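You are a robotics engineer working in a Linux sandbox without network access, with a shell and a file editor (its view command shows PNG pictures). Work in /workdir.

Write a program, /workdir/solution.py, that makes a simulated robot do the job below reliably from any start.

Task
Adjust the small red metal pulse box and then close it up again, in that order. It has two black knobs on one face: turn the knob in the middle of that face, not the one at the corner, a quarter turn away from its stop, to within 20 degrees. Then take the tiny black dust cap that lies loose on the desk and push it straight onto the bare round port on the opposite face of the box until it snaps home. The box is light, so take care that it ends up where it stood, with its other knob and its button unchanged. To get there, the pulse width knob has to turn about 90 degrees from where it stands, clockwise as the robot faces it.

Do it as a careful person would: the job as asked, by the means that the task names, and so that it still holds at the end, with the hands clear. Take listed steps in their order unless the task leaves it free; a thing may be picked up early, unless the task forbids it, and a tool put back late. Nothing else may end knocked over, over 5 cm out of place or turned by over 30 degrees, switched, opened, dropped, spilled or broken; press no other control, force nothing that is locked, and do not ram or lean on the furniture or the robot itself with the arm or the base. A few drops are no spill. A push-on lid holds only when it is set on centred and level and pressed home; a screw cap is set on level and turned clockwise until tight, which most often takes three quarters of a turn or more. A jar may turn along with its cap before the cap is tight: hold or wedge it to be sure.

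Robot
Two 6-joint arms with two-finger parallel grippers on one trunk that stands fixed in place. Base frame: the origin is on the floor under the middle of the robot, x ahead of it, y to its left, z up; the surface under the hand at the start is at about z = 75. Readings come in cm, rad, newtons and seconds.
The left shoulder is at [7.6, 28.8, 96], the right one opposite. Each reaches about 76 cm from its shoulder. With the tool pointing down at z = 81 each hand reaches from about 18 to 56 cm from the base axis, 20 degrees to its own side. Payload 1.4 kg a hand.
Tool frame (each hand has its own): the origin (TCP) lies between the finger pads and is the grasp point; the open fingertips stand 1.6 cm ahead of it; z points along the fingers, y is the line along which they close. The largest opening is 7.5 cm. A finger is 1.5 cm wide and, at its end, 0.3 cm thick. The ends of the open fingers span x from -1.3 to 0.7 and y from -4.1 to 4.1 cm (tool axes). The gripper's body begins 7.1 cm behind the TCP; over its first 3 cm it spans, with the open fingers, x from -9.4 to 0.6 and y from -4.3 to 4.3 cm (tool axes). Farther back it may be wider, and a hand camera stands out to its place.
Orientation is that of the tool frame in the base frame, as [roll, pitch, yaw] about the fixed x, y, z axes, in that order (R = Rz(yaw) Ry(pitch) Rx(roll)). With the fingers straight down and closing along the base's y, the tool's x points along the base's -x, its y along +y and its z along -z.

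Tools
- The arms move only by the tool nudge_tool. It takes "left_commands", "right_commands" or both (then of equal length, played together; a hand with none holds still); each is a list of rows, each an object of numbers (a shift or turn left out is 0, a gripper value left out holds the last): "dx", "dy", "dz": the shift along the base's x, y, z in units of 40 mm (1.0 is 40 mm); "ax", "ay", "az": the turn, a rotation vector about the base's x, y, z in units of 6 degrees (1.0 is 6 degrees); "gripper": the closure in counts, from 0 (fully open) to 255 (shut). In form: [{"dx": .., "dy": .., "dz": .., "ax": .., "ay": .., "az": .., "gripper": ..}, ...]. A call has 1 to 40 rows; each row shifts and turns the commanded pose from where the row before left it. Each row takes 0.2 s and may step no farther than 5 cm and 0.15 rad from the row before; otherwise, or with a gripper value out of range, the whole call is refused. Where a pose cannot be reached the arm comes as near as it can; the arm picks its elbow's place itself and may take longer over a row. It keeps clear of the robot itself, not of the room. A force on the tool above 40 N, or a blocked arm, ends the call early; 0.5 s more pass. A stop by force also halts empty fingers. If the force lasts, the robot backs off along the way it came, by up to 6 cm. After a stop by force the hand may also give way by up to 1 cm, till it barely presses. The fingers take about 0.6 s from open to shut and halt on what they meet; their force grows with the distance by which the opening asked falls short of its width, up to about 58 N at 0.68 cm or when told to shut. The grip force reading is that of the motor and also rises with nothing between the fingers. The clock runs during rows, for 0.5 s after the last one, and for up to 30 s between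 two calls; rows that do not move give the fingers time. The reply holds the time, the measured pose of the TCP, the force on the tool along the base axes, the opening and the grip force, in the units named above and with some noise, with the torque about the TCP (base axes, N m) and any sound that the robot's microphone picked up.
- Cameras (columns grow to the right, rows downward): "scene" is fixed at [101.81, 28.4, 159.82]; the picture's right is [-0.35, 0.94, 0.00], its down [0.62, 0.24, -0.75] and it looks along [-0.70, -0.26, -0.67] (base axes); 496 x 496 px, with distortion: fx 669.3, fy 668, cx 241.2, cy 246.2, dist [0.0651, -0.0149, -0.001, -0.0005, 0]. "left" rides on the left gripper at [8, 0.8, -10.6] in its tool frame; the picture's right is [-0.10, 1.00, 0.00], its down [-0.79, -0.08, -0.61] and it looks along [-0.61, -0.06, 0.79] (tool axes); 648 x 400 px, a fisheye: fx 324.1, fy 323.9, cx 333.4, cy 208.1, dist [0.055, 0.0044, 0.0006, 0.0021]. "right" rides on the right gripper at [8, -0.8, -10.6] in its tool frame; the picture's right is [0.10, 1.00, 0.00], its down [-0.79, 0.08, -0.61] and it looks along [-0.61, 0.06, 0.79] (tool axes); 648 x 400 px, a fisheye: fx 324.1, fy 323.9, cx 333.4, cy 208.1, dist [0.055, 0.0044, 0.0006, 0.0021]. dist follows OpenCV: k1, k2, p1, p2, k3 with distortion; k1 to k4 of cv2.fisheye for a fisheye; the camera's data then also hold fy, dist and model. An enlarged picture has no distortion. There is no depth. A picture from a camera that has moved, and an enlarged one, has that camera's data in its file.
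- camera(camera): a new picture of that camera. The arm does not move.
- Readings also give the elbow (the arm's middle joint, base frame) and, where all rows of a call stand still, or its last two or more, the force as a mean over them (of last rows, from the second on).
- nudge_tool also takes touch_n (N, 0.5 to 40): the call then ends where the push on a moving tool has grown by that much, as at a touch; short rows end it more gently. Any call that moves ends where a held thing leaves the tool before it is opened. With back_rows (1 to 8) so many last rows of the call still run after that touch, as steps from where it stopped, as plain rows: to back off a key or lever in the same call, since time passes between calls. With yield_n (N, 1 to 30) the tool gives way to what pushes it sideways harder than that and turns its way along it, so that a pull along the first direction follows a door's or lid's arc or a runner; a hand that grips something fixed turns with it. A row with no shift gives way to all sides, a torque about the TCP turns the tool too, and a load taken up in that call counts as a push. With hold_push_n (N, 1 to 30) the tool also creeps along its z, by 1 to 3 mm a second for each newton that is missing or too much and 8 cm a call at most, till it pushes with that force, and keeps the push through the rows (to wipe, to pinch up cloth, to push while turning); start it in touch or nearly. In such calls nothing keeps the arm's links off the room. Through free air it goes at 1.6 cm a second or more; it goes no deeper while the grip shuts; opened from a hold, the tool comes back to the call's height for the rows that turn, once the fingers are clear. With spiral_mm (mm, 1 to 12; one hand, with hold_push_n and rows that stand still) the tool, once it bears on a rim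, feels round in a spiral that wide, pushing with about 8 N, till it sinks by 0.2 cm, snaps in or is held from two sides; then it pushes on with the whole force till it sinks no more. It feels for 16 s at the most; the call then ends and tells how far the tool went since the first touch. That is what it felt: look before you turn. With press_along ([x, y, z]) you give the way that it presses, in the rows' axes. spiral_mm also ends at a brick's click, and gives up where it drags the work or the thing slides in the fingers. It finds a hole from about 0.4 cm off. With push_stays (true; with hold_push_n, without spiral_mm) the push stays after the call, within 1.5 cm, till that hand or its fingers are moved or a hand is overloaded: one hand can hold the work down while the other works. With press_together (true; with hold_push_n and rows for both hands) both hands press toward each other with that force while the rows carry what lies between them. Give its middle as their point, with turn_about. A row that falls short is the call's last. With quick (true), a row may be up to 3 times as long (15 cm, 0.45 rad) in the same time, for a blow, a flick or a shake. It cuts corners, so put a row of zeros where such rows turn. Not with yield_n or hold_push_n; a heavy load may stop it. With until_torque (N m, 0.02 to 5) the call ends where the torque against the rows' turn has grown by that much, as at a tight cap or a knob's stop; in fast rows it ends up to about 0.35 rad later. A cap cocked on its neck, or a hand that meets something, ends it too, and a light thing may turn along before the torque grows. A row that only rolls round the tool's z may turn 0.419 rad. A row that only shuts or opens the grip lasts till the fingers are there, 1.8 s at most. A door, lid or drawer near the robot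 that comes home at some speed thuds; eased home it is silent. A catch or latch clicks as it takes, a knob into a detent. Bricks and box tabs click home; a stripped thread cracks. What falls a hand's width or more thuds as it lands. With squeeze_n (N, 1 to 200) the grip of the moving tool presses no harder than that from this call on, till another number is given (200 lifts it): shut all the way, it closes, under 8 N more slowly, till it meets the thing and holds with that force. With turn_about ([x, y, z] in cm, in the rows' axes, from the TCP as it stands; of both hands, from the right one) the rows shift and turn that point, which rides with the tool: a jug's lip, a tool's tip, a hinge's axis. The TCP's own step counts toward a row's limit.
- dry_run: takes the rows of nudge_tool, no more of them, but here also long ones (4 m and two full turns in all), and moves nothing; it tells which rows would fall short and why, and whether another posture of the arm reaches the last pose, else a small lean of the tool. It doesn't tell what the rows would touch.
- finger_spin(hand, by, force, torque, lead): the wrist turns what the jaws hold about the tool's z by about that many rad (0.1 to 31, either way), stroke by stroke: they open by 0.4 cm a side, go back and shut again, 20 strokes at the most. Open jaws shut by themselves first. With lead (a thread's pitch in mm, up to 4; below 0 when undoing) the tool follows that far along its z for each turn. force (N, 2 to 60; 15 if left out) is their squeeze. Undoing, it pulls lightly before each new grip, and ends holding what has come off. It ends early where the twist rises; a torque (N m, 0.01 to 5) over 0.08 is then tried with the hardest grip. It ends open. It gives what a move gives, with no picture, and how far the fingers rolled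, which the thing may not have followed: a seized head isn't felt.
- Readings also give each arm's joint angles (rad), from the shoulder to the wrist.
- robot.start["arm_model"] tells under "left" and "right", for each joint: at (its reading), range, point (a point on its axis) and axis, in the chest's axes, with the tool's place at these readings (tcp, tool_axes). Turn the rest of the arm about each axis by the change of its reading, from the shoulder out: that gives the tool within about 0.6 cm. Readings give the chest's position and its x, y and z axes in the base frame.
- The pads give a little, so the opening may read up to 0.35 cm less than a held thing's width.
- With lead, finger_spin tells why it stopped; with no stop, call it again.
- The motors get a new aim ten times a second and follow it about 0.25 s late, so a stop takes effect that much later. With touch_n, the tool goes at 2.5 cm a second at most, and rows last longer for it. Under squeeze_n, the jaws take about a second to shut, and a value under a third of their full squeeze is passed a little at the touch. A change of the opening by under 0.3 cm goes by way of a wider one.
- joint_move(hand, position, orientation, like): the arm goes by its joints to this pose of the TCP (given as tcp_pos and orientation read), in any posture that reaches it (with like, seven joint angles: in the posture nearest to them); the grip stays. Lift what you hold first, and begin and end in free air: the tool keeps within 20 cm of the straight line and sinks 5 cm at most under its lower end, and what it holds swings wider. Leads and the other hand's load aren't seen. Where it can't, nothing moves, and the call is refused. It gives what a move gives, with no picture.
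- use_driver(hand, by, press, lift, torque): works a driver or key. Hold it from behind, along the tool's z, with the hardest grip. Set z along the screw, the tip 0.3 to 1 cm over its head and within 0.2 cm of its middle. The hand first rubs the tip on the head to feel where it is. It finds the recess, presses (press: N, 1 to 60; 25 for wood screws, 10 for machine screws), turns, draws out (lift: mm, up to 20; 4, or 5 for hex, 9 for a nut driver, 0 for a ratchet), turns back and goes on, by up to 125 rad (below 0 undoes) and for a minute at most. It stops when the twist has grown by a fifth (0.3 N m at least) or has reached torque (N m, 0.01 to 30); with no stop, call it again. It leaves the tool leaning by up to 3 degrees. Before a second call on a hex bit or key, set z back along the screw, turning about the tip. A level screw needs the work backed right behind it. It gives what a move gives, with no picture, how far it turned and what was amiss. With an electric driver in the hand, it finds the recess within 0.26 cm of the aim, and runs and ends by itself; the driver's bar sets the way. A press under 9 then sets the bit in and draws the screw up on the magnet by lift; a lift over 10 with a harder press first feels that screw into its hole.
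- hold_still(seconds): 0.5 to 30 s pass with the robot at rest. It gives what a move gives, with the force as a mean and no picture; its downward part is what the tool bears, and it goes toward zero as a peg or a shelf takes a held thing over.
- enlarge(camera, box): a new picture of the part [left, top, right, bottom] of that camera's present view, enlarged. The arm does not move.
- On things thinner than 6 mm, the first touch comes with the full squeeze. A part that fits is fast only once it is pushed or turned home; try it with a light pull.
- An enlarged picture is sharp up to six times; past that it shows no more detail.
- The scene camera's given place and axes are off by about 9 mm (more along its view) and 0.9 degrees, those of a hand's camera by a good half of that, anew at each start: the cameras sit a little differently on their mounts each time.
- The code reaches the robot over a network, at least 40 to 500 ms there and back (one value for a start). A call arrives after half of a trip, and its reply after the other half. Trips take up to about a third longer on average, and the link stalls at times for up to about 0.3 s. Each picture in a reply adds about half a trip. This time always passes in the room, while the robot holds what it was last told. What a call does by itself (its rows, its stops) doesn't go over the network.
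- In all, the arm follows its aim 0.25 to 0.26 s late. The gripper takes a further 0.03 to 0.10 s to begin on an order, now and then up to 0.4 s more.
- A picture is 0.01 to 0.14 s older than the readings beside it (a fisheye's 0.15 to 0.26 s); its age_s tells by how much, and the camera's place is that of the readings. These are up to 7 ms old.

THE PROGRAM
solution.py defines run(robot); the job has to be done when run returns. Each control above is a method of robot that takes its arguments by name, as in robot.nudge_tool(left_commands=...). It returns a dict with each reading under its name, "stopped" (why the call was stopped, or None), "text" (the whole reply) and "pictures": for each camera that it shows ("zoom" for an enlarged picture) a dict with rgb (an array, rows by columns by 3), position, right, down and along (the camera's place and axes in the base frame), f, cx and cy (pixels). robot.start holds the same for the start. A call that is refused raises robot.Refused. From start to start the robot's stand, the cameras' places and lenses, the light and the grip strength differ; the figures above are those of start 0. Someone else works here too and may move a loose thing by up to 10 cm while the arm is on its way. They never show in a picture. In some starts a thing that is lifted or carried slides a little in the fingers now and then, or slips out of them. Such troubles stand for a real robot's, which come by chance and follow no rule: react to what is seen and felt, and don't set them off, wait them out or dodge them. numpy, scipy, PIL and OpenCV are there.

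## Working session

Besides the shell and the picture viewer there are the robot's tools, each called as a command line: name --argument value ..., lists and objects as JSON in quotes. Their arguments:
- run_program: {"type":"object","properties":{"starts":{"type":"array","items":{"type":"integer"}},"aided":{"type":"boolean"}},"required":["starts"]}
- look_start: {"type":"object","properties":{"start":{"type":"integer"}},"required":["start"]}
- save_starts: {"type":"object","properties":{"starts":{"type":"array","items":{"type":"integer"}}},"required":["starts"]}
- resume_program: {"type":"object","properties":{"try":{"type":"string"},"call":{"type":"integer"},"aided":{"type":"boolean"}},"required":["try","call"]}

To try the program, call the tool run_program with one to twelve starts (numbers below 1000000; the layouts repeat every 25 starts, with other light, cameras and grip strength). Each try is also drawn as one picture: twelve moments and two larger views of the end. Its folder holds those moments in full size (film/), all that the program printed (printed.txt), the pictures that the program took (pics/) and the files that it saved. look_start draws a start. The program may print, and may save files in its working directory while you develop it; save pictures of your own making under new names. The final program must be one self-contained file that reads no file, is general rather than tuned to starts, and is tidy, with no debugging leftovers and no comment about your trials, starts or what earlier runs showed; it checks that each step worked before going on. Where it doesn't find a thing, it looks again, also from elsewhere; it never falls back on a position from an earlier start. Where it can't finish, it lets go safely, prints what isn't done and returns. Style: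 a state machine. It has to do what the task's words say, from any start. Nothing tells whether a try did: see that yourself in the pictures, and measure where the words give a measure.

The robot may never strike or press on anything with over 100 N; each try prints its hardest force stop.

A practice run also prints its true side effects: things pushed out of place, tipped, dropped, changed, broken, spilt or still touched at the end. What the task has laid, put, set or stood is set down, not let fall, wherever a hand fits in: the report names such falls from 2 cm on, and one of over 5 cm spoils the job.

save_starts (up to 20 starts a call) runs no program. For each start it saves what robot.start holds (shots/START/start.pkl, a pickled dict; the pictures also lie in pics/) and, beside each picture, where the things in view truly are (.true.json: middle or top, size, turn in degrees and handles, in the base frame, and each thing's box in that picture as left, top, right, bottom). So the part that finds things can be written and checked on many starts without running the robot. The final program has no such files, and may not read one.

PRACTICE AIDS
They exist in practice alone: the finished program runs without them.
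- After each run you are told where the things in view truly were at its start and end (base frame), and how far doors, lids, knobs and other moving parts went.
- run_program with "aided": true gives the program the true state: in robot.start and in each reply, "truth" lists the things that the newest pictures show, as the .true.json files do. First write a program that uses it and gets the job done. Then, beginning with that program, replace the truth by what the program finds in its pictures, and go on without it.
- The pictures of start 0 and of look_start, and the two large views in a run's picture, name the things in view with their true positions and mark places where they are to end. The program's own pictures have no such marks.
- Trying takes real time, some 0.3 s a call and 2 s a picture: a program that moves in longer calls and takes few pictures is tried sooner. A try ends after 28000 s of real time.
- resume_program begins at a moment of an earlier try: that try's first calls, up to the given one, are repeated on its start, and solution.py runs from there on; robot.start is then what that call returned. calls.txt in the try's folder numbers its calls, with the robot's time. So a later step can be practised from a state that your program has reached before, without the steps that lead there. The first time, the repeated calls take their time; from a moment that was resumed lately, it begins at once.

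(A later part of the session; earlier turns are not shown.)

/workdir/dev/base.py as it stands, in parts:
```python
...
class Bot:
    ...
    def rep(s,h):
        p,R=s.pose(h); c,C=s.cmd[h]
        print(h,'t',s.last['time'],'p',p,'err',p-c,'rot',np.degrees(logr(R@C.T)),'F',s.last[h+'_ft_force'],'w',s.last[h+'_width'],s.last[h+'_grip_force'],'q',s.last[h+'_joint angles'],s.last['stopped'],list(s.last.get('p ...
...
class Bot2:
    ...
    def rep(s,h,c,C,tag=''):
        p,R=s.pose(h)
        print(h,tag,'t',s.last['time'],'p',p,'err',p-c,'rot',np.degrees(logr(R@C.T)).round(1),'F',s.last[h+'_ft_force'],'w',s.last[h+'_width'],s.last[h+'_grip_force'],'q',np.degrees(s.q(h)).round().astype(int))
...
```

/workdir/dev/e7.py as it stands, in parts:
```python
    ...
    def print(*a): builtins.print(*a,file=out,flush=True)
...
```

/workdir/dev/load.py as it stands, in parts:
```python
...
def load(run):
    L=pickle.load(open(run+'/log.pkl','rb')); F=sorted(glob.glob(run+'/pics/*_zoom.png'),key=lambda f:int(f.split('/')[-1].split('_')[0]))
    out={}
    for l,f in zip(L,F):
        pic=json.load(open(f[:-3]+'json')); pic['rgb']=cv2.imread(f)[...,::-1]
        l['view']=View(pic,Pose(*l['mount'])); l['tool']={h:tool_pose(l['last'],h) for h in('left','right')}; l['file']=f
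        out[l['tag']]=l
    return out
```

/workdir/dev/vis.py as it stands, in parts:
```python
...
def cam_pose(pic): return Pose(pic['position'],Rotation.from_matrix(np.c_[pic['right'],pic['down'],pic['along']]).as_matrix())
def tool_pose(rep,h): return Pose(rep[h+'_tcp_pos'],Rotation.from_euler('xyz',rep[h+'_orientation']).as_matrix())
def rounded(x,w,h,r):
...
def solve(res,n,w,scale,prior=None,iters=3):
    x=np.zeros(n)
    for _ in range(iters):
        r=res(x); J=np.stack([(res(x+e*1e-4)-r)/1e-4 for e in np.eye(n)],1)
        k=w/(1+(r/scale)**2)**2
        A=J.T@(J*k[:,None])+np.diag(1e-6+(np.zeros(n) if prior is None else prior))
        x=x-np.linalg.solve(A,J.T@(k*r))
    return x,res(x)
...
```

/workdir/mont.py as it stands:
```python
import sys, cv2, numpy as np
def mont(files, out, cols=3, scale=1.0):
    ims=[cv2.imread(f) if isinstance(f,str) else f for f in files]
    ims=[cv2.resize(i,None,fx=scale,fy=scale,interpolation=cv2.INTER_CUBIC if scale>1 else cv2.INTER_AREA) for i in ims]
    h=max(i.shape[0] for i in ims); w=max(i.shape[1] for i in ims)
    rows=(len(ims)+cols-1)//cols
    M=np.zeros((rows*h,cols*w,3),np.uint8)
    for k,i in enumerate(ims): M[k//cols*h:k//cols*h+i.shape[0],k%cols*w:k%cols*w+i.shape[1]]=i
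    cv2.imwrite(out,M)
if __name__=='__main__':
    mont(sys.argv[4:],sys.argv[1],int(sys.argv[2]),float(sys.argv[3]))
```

View /workdir/v/a.png

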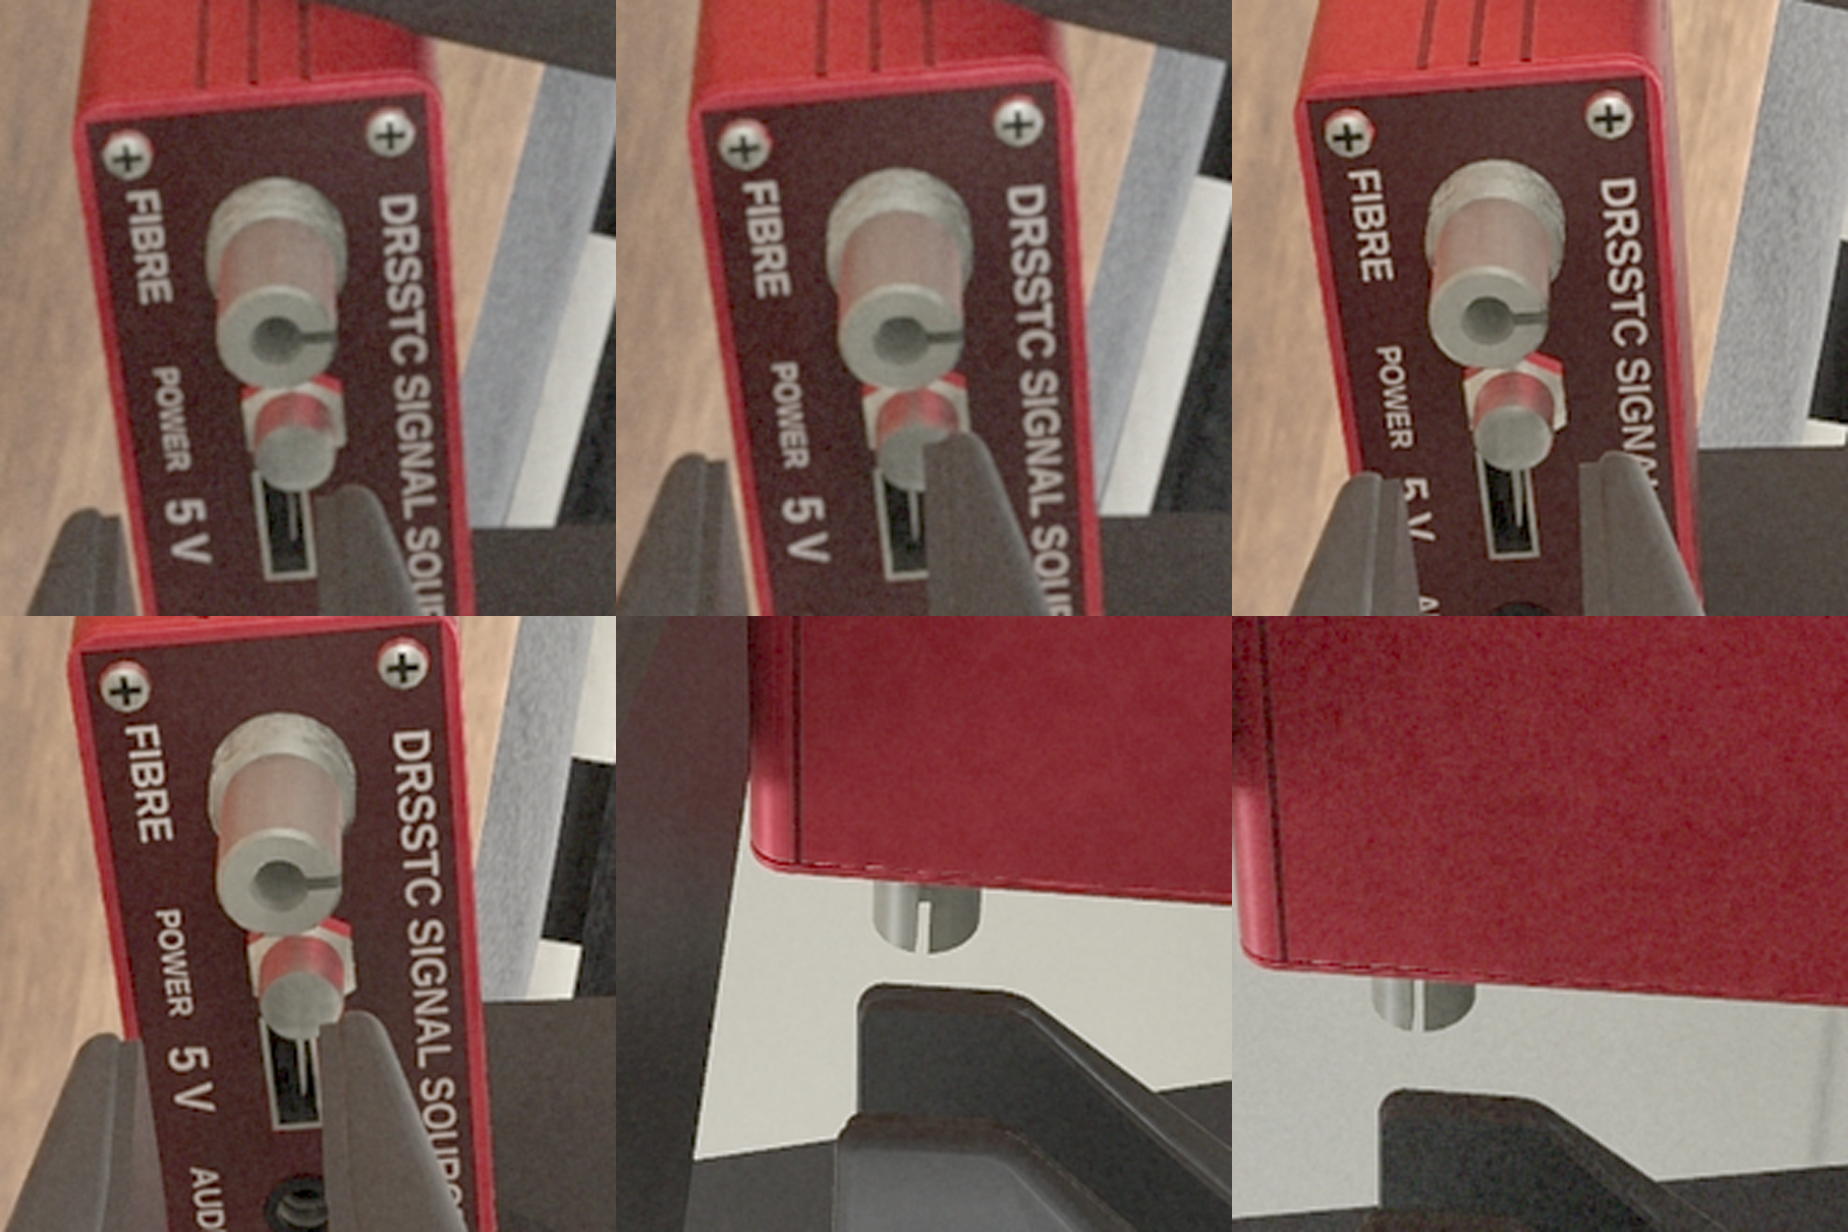

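```bash
cd /workdir
mkdir -p src && cat > src/a_geom.py <<'E'
"""Turn the pulse box's middle knob a quarter turn, then push the dust cap onto its port.

The right hand holds the box and tilts it toward the left hand, which works on it. The arms'
readings are too coarse for parts this small, so every approach is steered by the hand cameras:
models of the box, the cap and the fingers are fitted to the edges in enlarged pictures.
Lengths are in cm. A pose "in the hand" is given in that hand's tool frame.
"""
import time

import cv2
import numpy as np
from scipy.ndimage import gaussian_filter1d, map_coordinates
from scipy.spatial.transform import Rotation


# ---------------------------------------------------------------- geometry

def turn(vector):
    return Rotation.from_rotvec(np.array(vector, float)).as_matrix()


def turn_of(matrix):
    return Rotation.from_matrix(matrix).as_rotvec()


def spin(x=0.0, y=0.0, z=0.0):
    """Turn by so many degrees about the fixed x, y and z axes, in that order."""
    return Rotation.from_euler('xyz', [x, y, z], degrees=True).as_matrix()


def size(vector):
    return float(np.linalg.norm(vector))


def wrap(angle):
    return (angle + 180) % 360 - 180


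class Pose:
    def __init__(self, p=(0, 0, 0), R=np.eye(3)):
        self.p, self.R = np.array(p, float), np.array(R, float)

    def __call__(self, points):
        return np.asarray(points, float) @ self.R.T + self.p

    def __matmul__(self, other):
        return Pose(self(other.p), self.R @ other.R)

    def inv(self):
        return Pose(-self.R.T @ self.p, self.R.T)

    def moved(self, shift):
        return Pose(self.p + shift, self.R)

    def stepped(self, step):
        return self @ Pose(step[:3], turn(step[3:]))

    def step_to(self, other):
        change = self.inv() @ other
        return np.r_[change.p, turn_of(change.R)]

    def gap_to(self, other):
        """Distance in cm and angle in degrees."""
        step = self.step_to(other)
        return size(step[:3]), np.degrees(size(step[3:]))


UP = np.array([0.0, 0.0, 1.0])
DOWN = np.diag([-1.0, 1.0, -1.0])


# ---------------------------------------------------------------- shapes, each a list of convex parts

def slab(x, width, height, corner):
    arc = np.linspace(0, np.pi / 2, 5)
    quarter = np.c_[width / 2 - corner + corner * np.cos(arc), height / 2 - corner + corner * np.sin(arc)]
    rim = np.concatenate([quarter * signs for signs in ((1, 1), (-1, 1), (-1, -1), (1, -1))])
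    return np.c_[np.full(len(rim), x), rim]


def lathe(centre, *profile):
    """A round part along x through (y, z) = centre, from (x, radius) pairs."""
    arc = np.linspace(0, 2 * np.pi, 32, endpoint=False)
    return np.concatenate([np.c_[np.full(len(arc), x), centre[0] + r * np.cos(arc), centre[1] + r * np.sin(arc)]
                           for x, r in profile])


def block(xs, ys, zs):
    return np.array([[x, y, z] for x in xs for y in ys for z in zs], float)


def fingertips(opening):
    """Pad and shell of the last 2 cm of both fingers, in the hand."""
    ball = 0.129 * np.array([[np.cos(a) * np.cos(b), np.sin(b), np.sin(a) * np.cos(b)]
                             for a in np.radians([0, 30, 60, 90, 135]) for b in np.radians([-30, 0, 25, 50, 75, 90])])
    pad = np.array([[x, y, z] for x, z in ((0.507, 1.576), (-0.562, 1.576), (-2.34, -0.424), (0.507, -0.424))
                    for y in (0.004, 0.15)])
    shell = np.r_[ball + [0.471, 0.196, 1.471], ball + [0.471, 0.548, -0.529], [[-0.5, 0.196, 1.5], [-2.4, 0.196, -0.4]]]
    return [(part + [0, opening / 2, 0]) * [1, side, 1] for side in (-1, 1) for part in (pad, shell)]


def fingers(opening):
    """Rough hulls of the whole fingers, in the hand: what they hide."""
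    tip, waist, root = block((-0.6, 0.6), (0, 0.35), [1.6]), block((-3.3, 0.6), (0, 0.85), [-1.4]), \
        block((-8, 0.6), (0, 2.4), [-6])
    return [(part + [0, opening / 2, 0]) * [1, side, 1] for side in (-1, 1) for part in (np.r_[tip, waist], np.r_[waist, root])]


# The box's frame has its origin in the middle, x toward the port, y toward the corner knob and z up.
BOX_LENGTH, BOX_WIDTH, BOX_HEIGHT = 4.334, 5.3, 2.258
BOX = np.concatenate([slab(end * BOX_LENGTH / 2, BOX_WIDTH, BOX_HEIGHT, 0.22) for end in (-1, 1)])
KNOB_END, PORT_END = -1, 1
PANELS = {end: slab(end * BOX_LENGTH / 2, 5.173, 2.112, 0.06) for end in (KNOB_END, PORT_END)}
MIDDLE_KNOB, CORNER_KNOB = np.array([-3.25, 0.07, 0.05]), np.array([-3.25, 1.72, 0.05])
PORT = np.array([3.47, -1.68, 0.04])
FITTINGS = {KNOB_END: [lathe(knob[1:], (-2.15, 0.55), (knob[0], 0.52)) for knob in (MIDDLE_KNOB, CORNER_KNOB)],
            PORT_END: [lathe(PORT[1:], (2.15, 0.42), (PORT[0], 0.36)), lathe((-0.4, 0.05), (2.15, 0.36), (2.9, 0.25))]}

# The cap's frame has its origin between the ends of its two legs, x toward its head and y toward a leg.
CAP_HEIGHT, CAP_WIDTH = 1.1, 0.9
CAP = [lathe((0, 0), (0.76, 0.43), (0.82, 0.45), (1.02, 0.45), (CAP_HEIGHT, 0.38)), lathe((0, 0), (0.48, 0.425), (0.8, 0.425)),
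       block((0, 0.6), (0.39, 0.45), (-0.15, 0.15)), block((0, 0.6), (-0.39, -0.45), (-0.15, 0.15))]
CAP_BODY = np.array([0.8, 0.0, 0.0])
E
cat > src/b_sight.py <<'E'


# ---------------------------------------------------------------- fitting shapes to pictures

class View:
    """A picture without distortion, and the pose of its camera."""

    def __init__(self, picture, camera):
        self.rgb, self.camera = picture['rgb'].astype(np.float32), camera
        self.f, self.centre = picture['f'], np.array([picture['cx'], picture['cy']])
        red, green, blue = cv2.split(cv2.GaussianBlur(self.rgb, (0, 0), 0.8))
        self.redness = (red - 2 * green + blue) / 6
        self.darkness = -25 * np.log(red + 12)

    def project(self, points):
        local = (points - self.camera.p) @ self.camera.R
        return local[..., :2] / np.maximum(local[..., 2:], 0.5) * self.f + self.centre

    def shows(self, pixels, margin=5):
        return ((pixels > margin) & (pixels < np.array(self.rgb.shape[1::-1]) - 1 - margin)).all(-1)

    def sample(self, image, points):
        pixels = self.project(points)
        return map_coordinates(image, [pixels[..., 1], pixels[..., 0]], order=1, mode='nearest')

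    def paint(self, parts, scale):
        mask = np.zeros([round(n * scale) for n in self.rgb.shape[:2]], np.uint8)
        for part in parts:
            pixels = np.clip((self.project(part) + 0.5) * scale - 0.5, -4000, 4000)
            cv2.fillConvexPoly(mask, cv2.convexHull((pixels * 16).astype(np.int32)), 1, shift=4)
        return mask > 0


def hull_of(pixels):
    """The closed ring of the hull's corners, the outward normals of its sides and their lengths."""
    ring = cv2.convexHull(pixels.astype(np.float32), returnPoints=False)[:, 0]
    ring = np.r_[ring, ring[0]]
    sides = np.diff(pixels[ring], axis=0)
    lengths = np.linalg.norm(sides, axis=1) + 1e-9
    return ring, np.c_[sides[:, 1], -sides[:, 0]] / lengths[:, None], lengths


def outside_by(pixels, shape):
    ring, normals, _ = hull_of(shape)
    return (pixels @ normals.T - (shape[ring[:-1]] * normals).sum(1)).max(1)


def outline(view, pose, parts, hiding=(), gap=4.0):
    """Points along the visible silhouette of the parts, and their outward normals in the picture."""
    shapes = [view.project(pose(part)) for part in parts]
    screens = [view.project(part) for part in hiding]
    found = []
    for part, shape in zip(parts, shapes):
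        ring, normals, lengths = hull_of(shape)
        way = np.r_[0, np.cumsum(lengths)]
        marks = np.arange(gap / 2, min(way[-1], 6000), gap)
        side = np.searchsorted(way, marks) - 1
        share = ((marks - way[side]) / lengths[side])[:, None]
        points = part[ring[side]] * (1 - share) + part[ring[side + 1]] * share
        pixels = view.project(pose(points))
        keep = view.shows(pixels)
        for other, margin in [(s, 0.3) for s in shapes if s is not shape] + [(s, 3) for s in screens]:
            keep &= outside_by(pixels, other) > margin
        found.append((points[keep], normals[side][keep]))
    return tuple(np.concatenate(column) for column in zip(*found))


def find_edges(image, pixels, normals, reach):
    """Where the image falls most steeply along each normal, and a weight for how clear that fall is."""
    along = np.arange(-reach - 3, reach + 3.01, 0.5)
    at = pixels[:, None] + normals[:, None] * along[None, :, None]
    fall = -2 * gaussian_filter1d(map_coordinates(image, [at[..., 1], at[..., 0]], order=1, mode='nearest'),
                                  2, axis=1, order=1, mode='nearest')
    merit = fall * np.exp(-0.5 * (along / reach) ** 2)
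    merit[:, 1:-1][(fall[:, 1:-1] < fall[:, :-2]) | (fall[:, 1:-1] < fall[:, 2:])] = -1
    merit[:, :6] = merit[:, -6:] = -1
    rows, best = np.arange(len(pixels)), np.clip(merit.argmax(1), 1, len(along) - 2)
    before, peak, after = (fall[rows, best + k] for k in (-1, 0, 1))
    offset = along[best] + 0.25 * np.clip((before - after) / np.minimum(before - 2 * peak + after, -1e-6), -1, 1)
    return pixels + normals * offset[:, None], np.where(merit[rows, best] > 0, np.clip(peak - 0.35, 0, 1), 0)


def align(pose, sights, reaches, spread):
    """Pull a pose onto the edges in one or more pictures.

    A sight is a view, the image to search, and a function that gives the outline to expect at a
    pose. spread tells how far the first pose may be off, along (cm) and about (degrees) its axes.
    Returns the pose and the share of the outline that lies on an edge.
    """
    first, firmness = pose, 1 / (np.array(spread) * np.r_[1, 1, 1, np.radians([1, 1, 1])]) ** 2
    for reach in reaches:
        marks, weights = [], []
        for view, image, trace in sights:
            points, normals = trace(pose)
            if len(points):
                edge, weight = find_edges(image, view.project(pose(points)), normals, reach)
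                marks.append((view, points, normals, edge))
                weights.append(weight)
        if sum(map(len, weights)) < 12:
            return pose, 0.0
        weights, noise = np.concatenate(weights), reach / 2.5

        def misses(trial):
            return np.concatenate([((v.project(trial(p)) - edge) * n).sum(1) for v, p, n, edge in marks])

        for _ in range(2):
            miss = misses(pose)
            slope = np.stack([(misses(pose.stepped(e * 1e-4)) - miss) / 1e-4 for e in np.eye(6)], 1)
            trust = weights / (1 + (miss / noise) ** 2) ** 2 / noise ** 2
            pose = pose.stepped(-np.linalg.solve(slope.T @ (slope * trust[:, None]) + np.diag(firmness),
                                                 slope.T @ (trust * miss) + firmness * first.step_to(pose)))
    return pose, float(np.mean(weights * (np.abs(misses(pose)) < 1.2)))


def slide(view, pose, image, parts, reach, holes=(), hiding=(), scale=0.25):
    """Shift a pose across the view, by up to reach, to where the image is highest inside the parts.

    Returns the pose and by how much the image is higher there than just around them.
    """
    small = cv2.resize(image, None, fx=scale, fy=scale, interpolation=cv2.INTER_AREA)
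    hidden = view.paint(hiding, scale)
    small = np.where(hidden, 0, small - np.median(small)).astype(np.float32)
    whole = view.paint([pose(part) for part in parts], scale)
    inner = whole & ~view.paint([pose(part) for part in holes], scale)
    around = (cv2.dilate(whole.astype(np.uint8), np.ones((9, 9), np.uint8)) > 0) & ~inner
    if not inner.any() or not around.any():
        return pose, -np.inf
    left, top, width, height = cv2.boundingRect((inner | around).astype(np.uint8))
    pattern = (inner / inner.sum() - around / around.sum()).astype(np.float32)[top:top + height, left:left + width]
    depth = view.camera.inv()(pose.p)[2]
    pad = int(reach / depth * view.f * scale) + 1
    area = cv2.copyMakeBorder(small, pad, pad, pad, pad, cv2.BORDER_REPLICATE)[top:top + height + 2 * pad,
                                                                               left:left + width + 2 * pad]
    _, contrast, _, at = cv2.minMaxLoc(cv2.matchTemplate(area, pattern, cv2.TM_CCORR))
    return pose.moved(view.camera.R @ np.r_[(np.array(at) - pad) / scale * depth / view.f, 0]), contrast


def fit_fingers(views):
    """Where the fingers appear in the hand's frame, from views at known openings (the narrowest first)."""
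    def tracer(view, opening):
        def trace(pose):
            points, normals = outline(view, pose, fingertips(opening), gap=3)
            near_tip = points[:, 2] > -0.1
            return points[near_tip], normals[near_tip]
        return trace

    view, opening = views[0]
    pose, _ = slide(view, Pose(), view.darkness, fingers(opening)[::2], 1.5)
    sights = [(view, view.darkness, tracer(view, opening)) for view, opening in views]
    spread = (1, 1, 1, 0.3, 0.3, 0.3)
    pose, _ = align(pose, sights[:1], (20, 12, 8), spread)
    pose, _ = align(pose, sights, (20, 14, 10, 8, 6, 4, 3, 3), spread)
    return pose, min(align(pose, [sight], [3], [1e-4] * 6)[1] for sight in sights)


def ends_in_view(view, box):
    ahead = box.inv()(view.camera.p)[0]
    return [end for end in (KNOB_END, PORT_END) if end * ahead > 3.2]


def fit_box(view, guess, hiding=(), reach=0.0, turns=(np.eye(3),)):
    """Fit the box near a guess: as it is, or (with reach) searched that far and in these turns."""
    def trace(box):
        ends = ends_in_view(view, box)
        screens = list(hiding) + [box(part) for end in ends for part in FITTINGS[end]]
        points, normals = outline(view, box, [BOX], screens, gap=5)
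        for end in ends:
            rim, outward = outline(view, box, [PANELS[end]], screens, gap=5)
            points, normals = np.r_[points, rim], np.r_[normals, -outward]
        return points, normals

    sights, spread = [(view, view.redness, trace)], (1, 1, 1, 6, 6, 6)
    if not reach:
        return align(guess, sights, (10, 6, 4, 3, 3), spread)
    red, seeds = np.clip(view.redness, 4, 11), []
    for rotation in turns:
        for nearer in (-0.14, 0, 0.14):
            seed = Pose(guess.p + nearer * (view.camera.p - guess.p), rotation @ guess.R)
            seeds.append(slide(view, seed, red, [BOX], reach, [PANELS[end] for end in ends_in_view(view, seed)], hiding))
    seeds.sort(key=lambda seed: -seed[1])
    fits = [align(seed, sights, (24, 16, 16, 10, 10, 6, 4, 3), spread) for seed, _ in seeds[:4]]
    return align(max(fits, key=lambda fit: fit[1])[0], sights, (6, 4, 3), spread)


def fit_cap(view, guess, spread, hiding=(), reaches=(10, 7, 5, 4, 3, 3)):
    return align(guess, [(view, view.darkness, lambda cap: outline(view, cap, CAP, hiding, gap=3))], reaches, spread)
E
cat > dev/lib.py <<'E'
import glob,pickle,json,sys
for f in sorted(glob.glob('/workdir/src/[abc]_*.py')): exec(compile(open(f).read(),f,'exec'))
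sys.path.insert(0,'/workdir')
from mont import mont
np.set_printoptions(precision=3,suppress=True,linewidth=200)
Pose.__repr__=lambda s:f'<{s.p.round(2)} {np.degrees(turn_of(s.R)).round(1)}>'
def tool_pose(rep,h): return Pose(rep[h+'_tcp_pos'],Rotation.from_euler('xyz',rep[h+'_orientation']).as_matrix())
def zooms(run): return sorted(glob.glob(run+'/pics/*_zoom.png'),key=lambda f:int(f.split('/')[-1].split('_')[0]))
def readpic(f):
    pic=json.load(open(f[:-3]+'json')); pic['rgb']=cv2.imread(f)[...,::-1]; return pic
def load(run):
    L=pickle.load(open(run+'/log.pkl','rb')); out={}
    for l,f in zip(L,zooms(run)):
        l['view']=View(readpic(f),Pose(*l['mount'])); l['tool']={h:tool_pose(l['last'],h) for h in('left','right')}; l['file']=f
        out[l['tag']]=l
    return out
def draw(view,parts,s=1,centre=None,half=None,text=None,gamma=0.6,col=(0,255,0)):
    im=(255*(view.rgb[...,::-1]/255)**gamma).astype('u1').copy()
    if s!=1: im=cv2.resize(im,None,fx=s,fy=s,interpolation=cv2.INTER_CUBIC)
    for P in parts:
        cv2.polylines(im,[cv2.convexHull(np.clip(((view.project(P)+.5)*s-.5)*16,-1e6,1e6).astype(np.int32))],True,col,1,cv2.LINE_AA,4)
    if centre is not None:
        c=np.clip(view.project(np.array(centre,float))*s,0,648*s).astype(int); im=cv2.copyMakeBorder(im,half,half,half,half,0)[c[1]:c[1]+2*half,c[0]:c[0]+2*half].copy()
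    if text: cv2.putText(im,text,(4,18),0,0.55,(0,255,255),1,cv2.LINE_AA)
    return im
def boxparts(view,b): return [b(p) for p in [BOX]+[PANELS[e] for e in ends_in_view(view,b)]+FITTINGS[-1]+FITTINGS[1]]
E
cat > an.py <<'E'
exec(open('dev/lib.py').read())
ims=[]
for s in (0,2,4,6,12,22):
    L=load(f'runs/008_start{s}'); t0=time.time()
    c,sc=fit_fingers([(L['f_224']['view'],7.5*31/255),(L['f_open']['view'],7.5)])
    c2,sc2=fit_fingers([(L['f_190']['view'],7.5*65/255),(L['f_open']['view'],7.5)])
    print(s,c,round(sc,2),c2,round(sc2,2),round(time.time()-t0,1))
    for t,l in L.items():
        if l['h']=='left': l['view'].camera=c.inv()@l['view'].camera
    if s==2: continue
    G=Pose([-.3,0,1.0],DOWN)
    for t in 'top pre held kr kl0 kl1 kl2 kr2 pr pl0 pl1 pl2 pr2'.split():
        l=L[t]; v=l['view']; h=l['h']; t0=time.time()
        if t in('top','pre'): g=l['tool'][h].inv()@Pose([x for x in L['top']['truth'] if x['name']=='red pulse box'][0]['centre'])
        else: g=l['tool'][h].inv()@l['tool']['right']@G.inv()
        hid=fingers(l['last'][h+'_width'])
        ax=(g.p-v.camera.p)/size(g.p-v.camera.p)
        b,sc=fit_box(v,g,hid,3,[turn(ax*a) for a in(-.17,0,.17)])
        print('  ',t,b.inv(),round(sc,2),round(time.time()-t0,1))
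        if t in('held','kl2','pl0','pl2'): ims.append(draw(v,boxparts(v,b)+hid,text=f'{s} {t} {sc:.2f}'))
mont(ims,'v/a.png',5,0.6)
E
python an.py
```

```text
0 <[ 0.33 -0.05 -1.27] [0.4 0.5 1. ]> 0.04 <[-0.13 -0.11 -0.54] [0.1 0.2 0.4]> 0.69 0.2
   top <[ 0.02 -0.72  6.77] [   1.5 -178.6    1.2]> 0.76 0.2
   pre <[-0.06 -0.02  1.07] [ -0.2 179.8  -0.6]> 0.85 0.2
   held <[-0.06  0.02  1.08] [ -0.3 179.9  -0.6]> 0.82 0.2
   kr <[-0.06  0.02  1.09] [   0.2 -180.     0.6]> 0.91 0.2
   kl0 <[-10.22   0.86  -0.61] [59.3 83.3 52.6]> 0.6 0.2
   kl1 <[-8.27  0.53  0.37] [86.2 57.3 85.4]> 0.82 0.2
   kl2 <[-7.46  0.44  0.12] [56.3 81.8 52. ]> 0.63 0.2
   kr2 <[-0.06  0.02  1.09] [   0.2 -180.     0.5]> 0.91 0.2
   pr <[0.07 0.02 1.33] [   0.2 -179.3    0. ]> 0.74 0.2
   pl0 <[ 9.69 -2.89 -0.56] [ 66.8 -71.5 -66.3]> 0.79 0.2
   pl1 <[ 8.24 -2.13 -0.14] [ 69.  -70.  -68.1]> 0.75 0.2
   pl2 <[ 7.51 -2.1  -0.26] [ 68.9 -70.  -68.3]> 0.76 0.2
   pr2 <[0.07 0.02 1.34] [   0.2 -179.4   -0.1]> 0.72 0.2
2 <[-0.04 -0.08  1.06] [-0.5  0.3 -0.3]> 0.53 <[ 0.1  -0.06  0.83] [-0.2  0.1 -0. ]> 0.04 0.2
4 <[ 0.94 -0.73  0.05] [-0.1  0.1  0.4]> 0.58 <[ 1.   -0.7  -0.04] [ 0.7 -0.1  1.2]> 0.55 0.2
   top <[-1.35 -0.6   7.9 ] [   0.5 -177.8    4.1]> 0.77 0.1
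   pre <[-0.02  0.27  1.35] [ -0.1 179.8   0.3]> 0.75 0.2
   held <[-0.    0.15  1.38] [   0.4 -180.    -1.4]> 0.66 0.2
   kr <[0.01 0.15 1.37] [  -0.8 -179.9   -0. ]> 0.8 0.2
   kl0 <[-7.96 -0.93 -0.86] [54.3 79.  63.3]> 0.84 0.2
   kl1 <[-7.39  0.71 -0.97] [85.5 57.9 86.7]> 0.61 0.2
   kl2 <[-5.27  1.4  -0.67] [54.6 73.8 49.2]> 0.84 0.2
   kr2 <[0.01 0.15 1.38] [  -0.8 -179.9   -0.1]> 0.82 0.2
   pr <[0.   0.14 1.39] [  0.6 179.9   0.3]> 0.69 0.2
   pl0 <[10.69 -2.07 -0.15] [ 66.  -70.8 -60.6]> 0.79 0.1
   pl1 <[ 8.71 -1.99 -0.19] [ 66.  -70.4 -60.5]> 0.8 0.1
   pl2 <[ 7.91 -1.94 -0.27] [ 65.6 -70.8 -60.6]> 0.79 0.1
   pr2 <[0.   0.14 1.39] [  0.5 179.9   0.5]> 0.69 0.2
6 <[-0.84 -0.14  0.44] [-0.5  0.3 -0.9]> 0.52 <[-0.71 -0.13  0.34] [-0.1 -0.  -0.1]> 0.75 0.2
   top <[-0.94  0.42  7.77] [ -2.5 178.5  -1.4]> 0.75 0.1
   pre <[-0.51 -0.02  1.48] [ -0.2 179.9   0.3]> 0.75 0.2
   held <[-0.45  0.49  1.46] [ -2.6 179.6   1.5]> 0.62 0.2
   kr <[-0.45  0.49  1.48] [ -1.9 179.9   1.1]> 0.8 0.2
   kl0 <[-9.4  -1.    0.34] [56.3 79.8 48.9]> 0.63 0.2
   kl1 <[-6.77 -0.63 -0.18] [81.8 54.8 85. ]> 0.82 0.2
   kl2 <[-5.48 -0.68 -0.56] [51.7 77.2 52.1]> 0.81 0.2
   kr2 <[-0.44  0.49  1.48] [ -1.8 179.9   1.1]> 0.8 0.2
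   pr <[-0.44  0.5   1.47] [ -1.5 179.6   0.9]> 0.6 0.2
   pl0 <[10.49 -1.89  0.04] [ 66.2 -73.6 -70.5]> 0.83 0.2
   pl1 <[ 8.51 -2.06 -0.05] [ 67.2 -73.4 -70.1]> 0.83 0.2
   pl2 <[ 7.73 -2.03 -0.13] [ 66.9 -73.2 -70.3]> 0.84 0.2
   pr2 <[-0.45  0.5   1.48] [ -1.5 179.6   0.8]> 0.6 0.2
12 <[ 0.1  -0.11 -0.88] [ 0.5 -0.1  0.5]> 0.51 <[-0.01 -0.14 -0.75] [-0.5 -0.2 -0.8]> 0.52 0.2
   top <[-0.03  1.2   7.34] [ -6.3 176.8  -0.9]> 0.76 0.2
   pre <[-0.67  0.05  1.08] [ -0.2 179.9  -0.5]> 0.82 0.2
   held <[-0.65  0.83  0.99] [  0.5 179.8   0.2]> 0.69 0.2
   kr <[-0.65  0.83  1.  ] [  0.5 179.8   0.3]> 0.86 0.2
   kl0 <[-9.29  0.9   0.16] [57.6 80.1 49.4]> 0.77 0.2
   kl1 <[-7.86  0.22  0.04] [85.4 57.  85.3]> 0.82 0.2
   kl2 <[-7.04  0.24  0.1 ] [56.6 82.2 50.7]> 0.77 0.2
   kr2 <[-0.66  0.83  1.  ] [  0.5 179.9   0.3]> 0.86 0.2
   pr <[-0.91  0.83  1.4 ] [  0.1 179.    0.4]> 0.82 0.2
   pl0 <[ 8.07 -3.78 -0.14] [ 70.  -75.  -69.1]> 0.76 0.1
   pl1 <[ 7.82 -1.26  0.03] [ 71.7 -64.2 -63.8]> 0.59 0.1
   pl2 <[ 7.01 -1.01 -0.32] [ 71.1 -64.2 -64.1]> 0.59 0.2
   pr2 <[-0.9   0.83  1.39] [  0.3 179.    0.1]> 0.79 0.2
22 <[-0.68 -0.12  1.1 ] [ 0.1 -0.2 -0.8]> 0.04 <[-0.05 -0.04 -0.02] [ 0.2  0.2 -0.4]> 0.87 0.2
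   top <[ 0.49 -0.19  7.14] [ -2.7 178.6  -2.5]> 0.76 0.2
   pre <[-0.49  0.2   0.87] [  0.2 179.9  -0.5]> 0.77 0.2
   held <[-0.54 -0.11  0.92] [   0.5 -179.7   -0.3]> 0.76 0.1
   kr <[-0.54 -0.11  0.92] [   0.4 -179.6   -0.3]> 0.87 0.1
   kl0 <[-8.65  1.17 -0.64] [59.5 82.1 46.9]> 0.71 0.1
   kl1 <[-5.74  0.35 -0.66] [78.5 57.6 93. ]> 0.49 0.2
   kl2 <[-5.31 -1.42  0.25] [56.7 80.5 46.4]> 0.68 0.2
   kr2 <[-0.54 -0.11  0.92] [   0.3 -179.6   -0.4]> 0.87 0.2
   pr <[-0.55 -0.11  0.93] [   0.4 -179.8   -0.5]> 0.77 0.2
   pl0 <[ 6.91 -2.18 -1.45] [ 71.2 -77.7 -70.7]> 0.77 0.2
   pl1 <[ 7.06 -1.62 -0.54] [ 69.5 -60.6 -69.1]> 0.4 0.1
   pl2 <[11.95 -3.07  0.21] [ 73.9 -64.8 -63.3]> 0.46 0.1
   pr2 <[-0.55 -0.11  0.94] [   0.4 -179.9   -0.6]> 0.75 0.2
```

View /workdir/v/a.png

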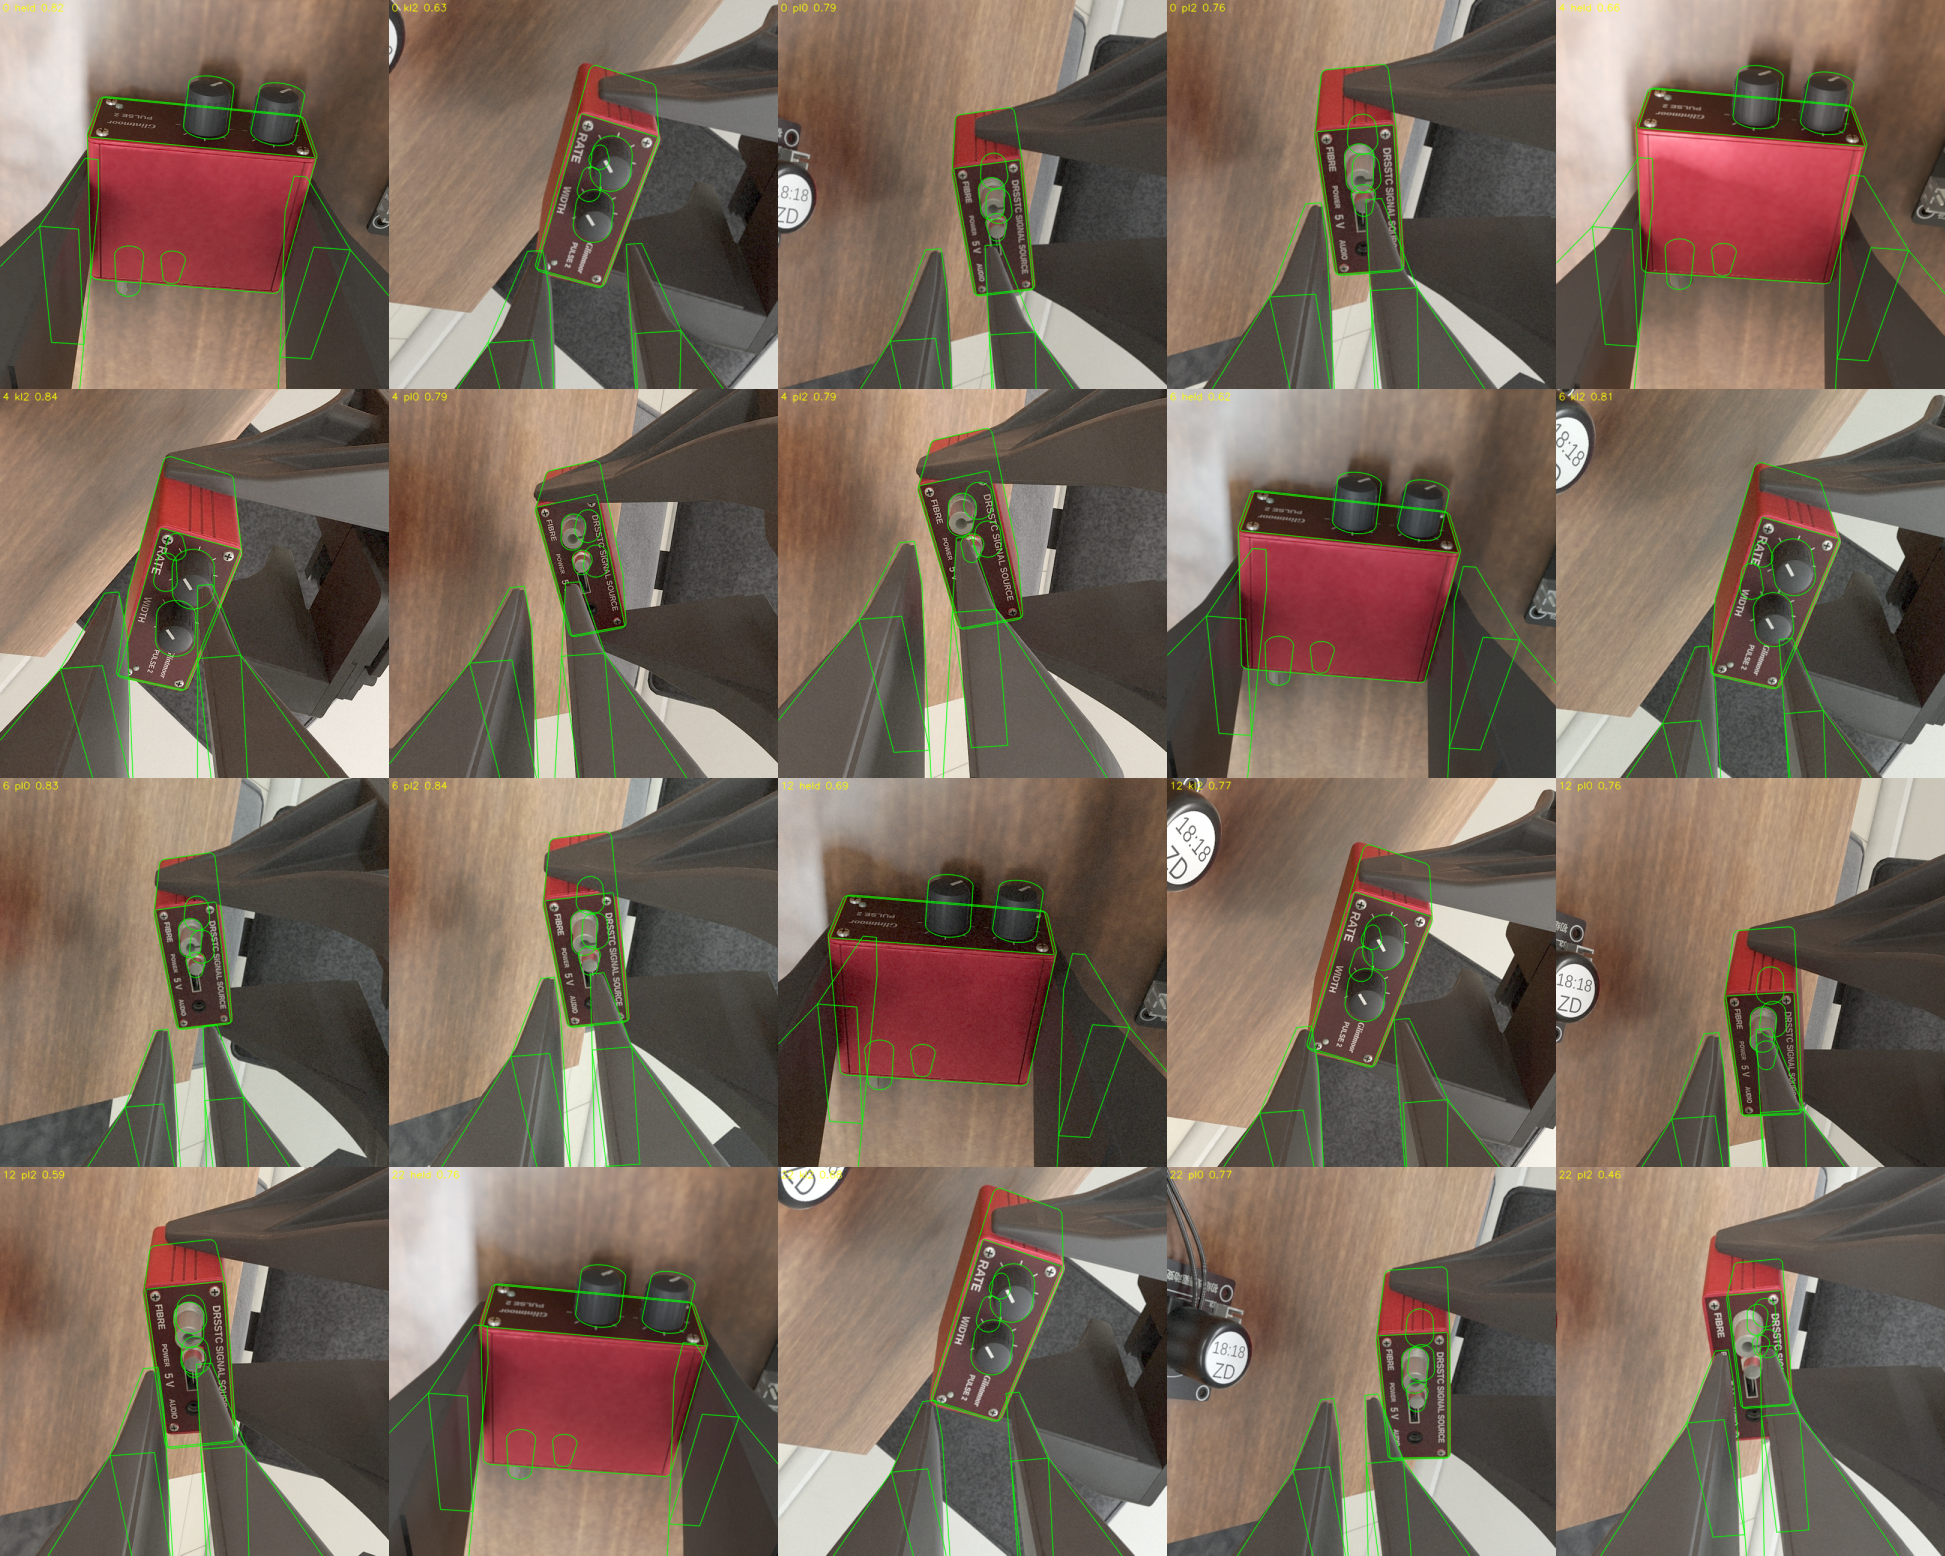

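```bash
cd /workdir && python - <<'E'
import re
s=open('src/b_sight.py').read()
a=s.index("    view, opening = views[0]\n    pose, _ = slide"); b=s.index("def ends_in_view")
s=s[:a]+'''    view, opening = views[0]
    sights = [(view, view.darkness, tracer(view, opening)) for view, opening in views]
    tips, fits = [part[part[:, 2] > -0.5] for part in fingertips(opening)], []
    for farther in np.arange(-1.5, 1.6, 0.5):
        seed, _ = slide(view, Pose(view.camera.R[:, 2] * farther), view.darkness, tips, 1.6)
        seed, _ = align(seed, sights[:1], (12, 8, 5), (0.03, 0.3, 0.03, 0.01, 0.01, 0.01))
        fits.append(align(seed, sights, (12, 10, 8, 6, 4, 3, 3), (1, 1, 1, 0.1, 0.1, 0.1)))
    pose = max(fits, key=lambda fit: fit[1])[0]
    return pose, min(align(pose, [sight], [3], [1e-4] * 6)[1] for sight in sights)


'''+s[b:]
open('src/b_sight.py','w').write(s)
E
cat > an.py <<'E'
exec(open('dev/lib.py').read())
ims=[]
for s in (0,2,4,6,12,22):
    L=load(f'runs/008_start{s}'); t0=time.time()
    c,sc=fit_fingers([(L['f_224']['view'],7.5*31/255),(L['f_open']['view'],7.5)])
    c2,sc2=fit_fingers([(L['f_190']['view'],7.5*65/255),(L['f_open']['view'],7.5)])
    print(s,c,round(sc,2),c2,round(sc2,2),round(time.time()-t0,1))
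    for t,w in(('f_open',7.5),('f_190',7.5*65/255)):
        for sd in(-1,1):
            ims.append(draw(L[t]['view'],[c2(p) for p in fingertips(w)],3 if w>3 else 1.5,c2([0.5,sd*w/2,1.0]),110))
mont(ims,'v/a.png',8,1)
E
python an.py
```

```text
0 <[ 0.48 -0.03 -1.59] [0.  0.  0.5]> 0.03 <[-0.13 -0.11 -0.53] [0.  0.  0.3]> 0.69 1.1
2 <[-0.01 -0.06  1.04] [-0.  -0.   0.1]> 0.47 <[ 0.1  -0.06  0.83] [-0.1  0.  -0. ]> 0.04 1.2
4 <[ 0.94 -0.73  0.06] [-0.1  0.   0.3]> 0.56 <[ 0.98 -0.75 -0.01] [-0.3 -0.1  0.3]> 0.52 1.1
6 <[-0.79 -0.11  0.45] [-0.1 -0.   0.1]> 0.49 <[-0.72 -0.13  0.35] [-0.1 -0.  -0.1]> 0.79 1.1
12 <[ 0.07 -0.14 -0.84] [-0.2 -0.  -0.2]> 0.51 <[-0.09 -0.14 -0.57] [-0.1 -0.1 -0. ]> 0.05 1.1
22 <[ 0.07  0.03 -0.22] [ 0.2  0.  -0.2]> 0.47 <[-0.05 -0.04 -0.02] [ 0.2  0.1 -0.3]> 0.87 1.1
```

View /workdir/v/a.png

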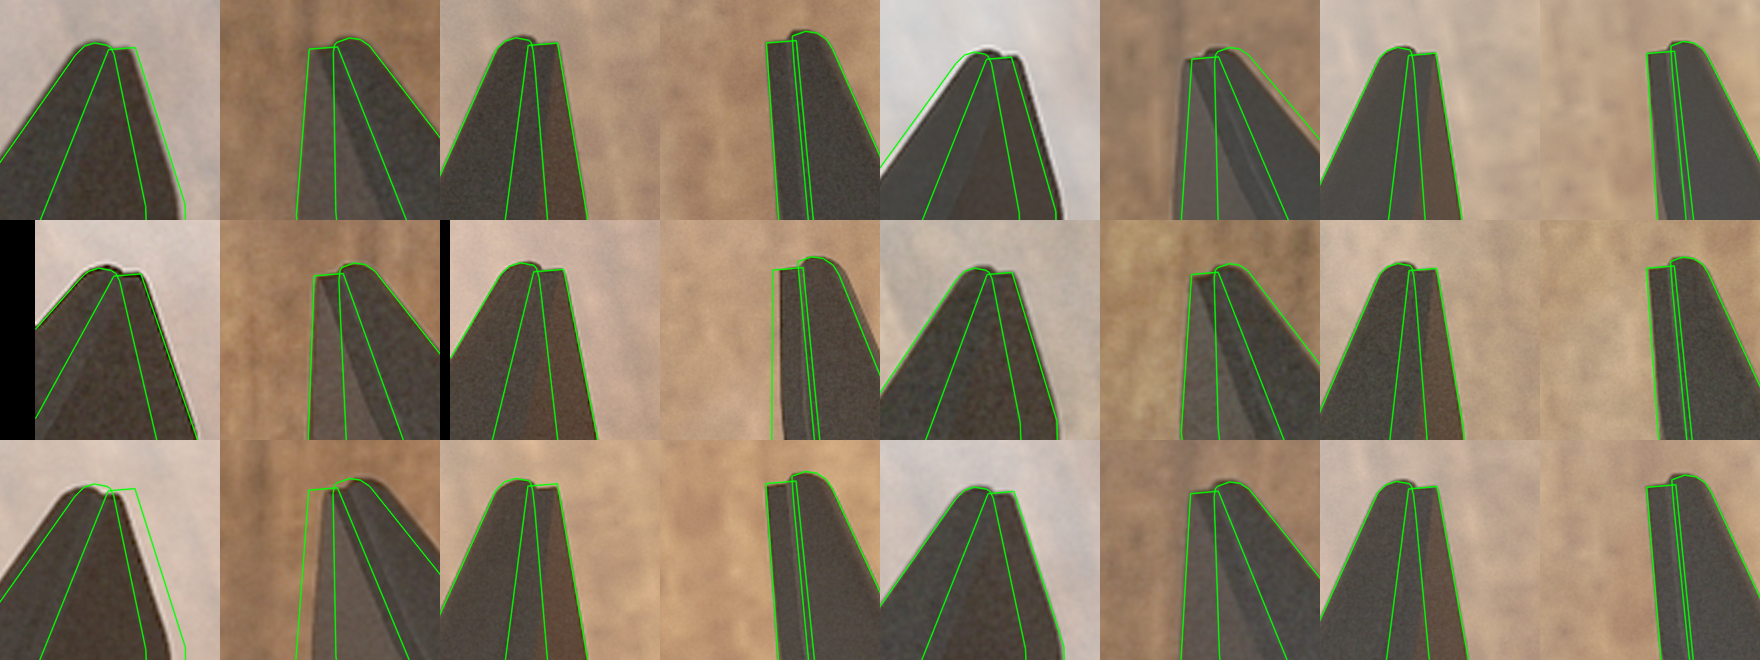

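```bash
cd /workdir && python - <<'E'
s=open('src/b_sight.py').read()
a=s.index("def fit_fingers"); b=s.index("def ends_in_view")
s=s[:a]+'''def fit_fingers(view):
    """Where the wide open fingers appear in the hand's frame, and the score of the poorer one."""
    def sight(parts):
        def trace(pose):
            points, normals = outline(view, pose, parts, gap=2)
            near_tip = points[:, 2] > -0.1
            return points[near_tip], normals[near_tip]
        return view, view.darkness, trace

    tips, fits = fingertips(WIDE_OPEN), []
    sights = [sight(tips[:2]), sight(tips[2:])]
    for farther in np.arange(-2, 2.1, 0.4):
        seed, _ = slide(view, Pose(view.camera.R[:, 2] * farther), view.darkness, tips, 1.8, scale=0.5)
        pose, _ = align(seed, sights, (10, 8, 6, 4, 3, 3), (1, 1, 1, 0.1, 0.1, 0.1))
        fits.append((pose, min(align(pose, [one], [3], [1e-4] * 6)[1] for one in sights)))
    return max(fits, key=lambda fit: fit[1])


'''+s[b:]
s=s.replace("self.darkness = -25 * np.log(red + 12)","self.darkness = -25 * red / (np.median(red) + 12)")
open('src/b_sight.py','w').write(s)
s=open('src/a_geom.py').read()
s=s.replace("UP = np.array","WIDE_OPEN = 7.5\nUP = np.array")
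open('src/a_geom.py','w').write(s)
E
cat > an.py <<'E'
exec(open('dev/lib.py').read())
ims=[]
for s in (0,2,4,6,12,22):
    L=load(f'runs/008_start{s}'); t0=time.time()
    c2,sc=fit_fingers(L['f_open']['view'])
    print(s,c2,round(sc,2),round(time.time()-t0,1))
    for t,w in(('f_open',7.5),('f_190',7.5*65/255)):
        for sd in(-1,1):
            ims.append(draw(L[t]['view'],[c2(p) for p in fingertips(w)],3 if w>3 else 1.5,c2([0.5,sd*w/2,1.0]),110))
mont(ims,'v/a.png',8,1)
E
python an.py
```

```text
0 <[-0.1  -0.13 -0.57] [-0.  -0.   0.1]> 0.87 0.3
2 <[ 0.   -0.07  1.03] [-0. -0.  0.]> 0.99 0.4
4 <[ 0.98 -0.74  0.02] [-0.2 -0.   0.3]> 0.98 0.3
6 <[-0.76 -0.13  0.41] [-0.1  0.   0.1]> 1.0 0.4
12 <[ 0.05 -0.12 -0.81] [-0. -0. -0.]> 0.91 0.3
22 <[-0.04 -0.04 -0.01] [ 0.2  0.  -0.3]> 0.95 0.3
```

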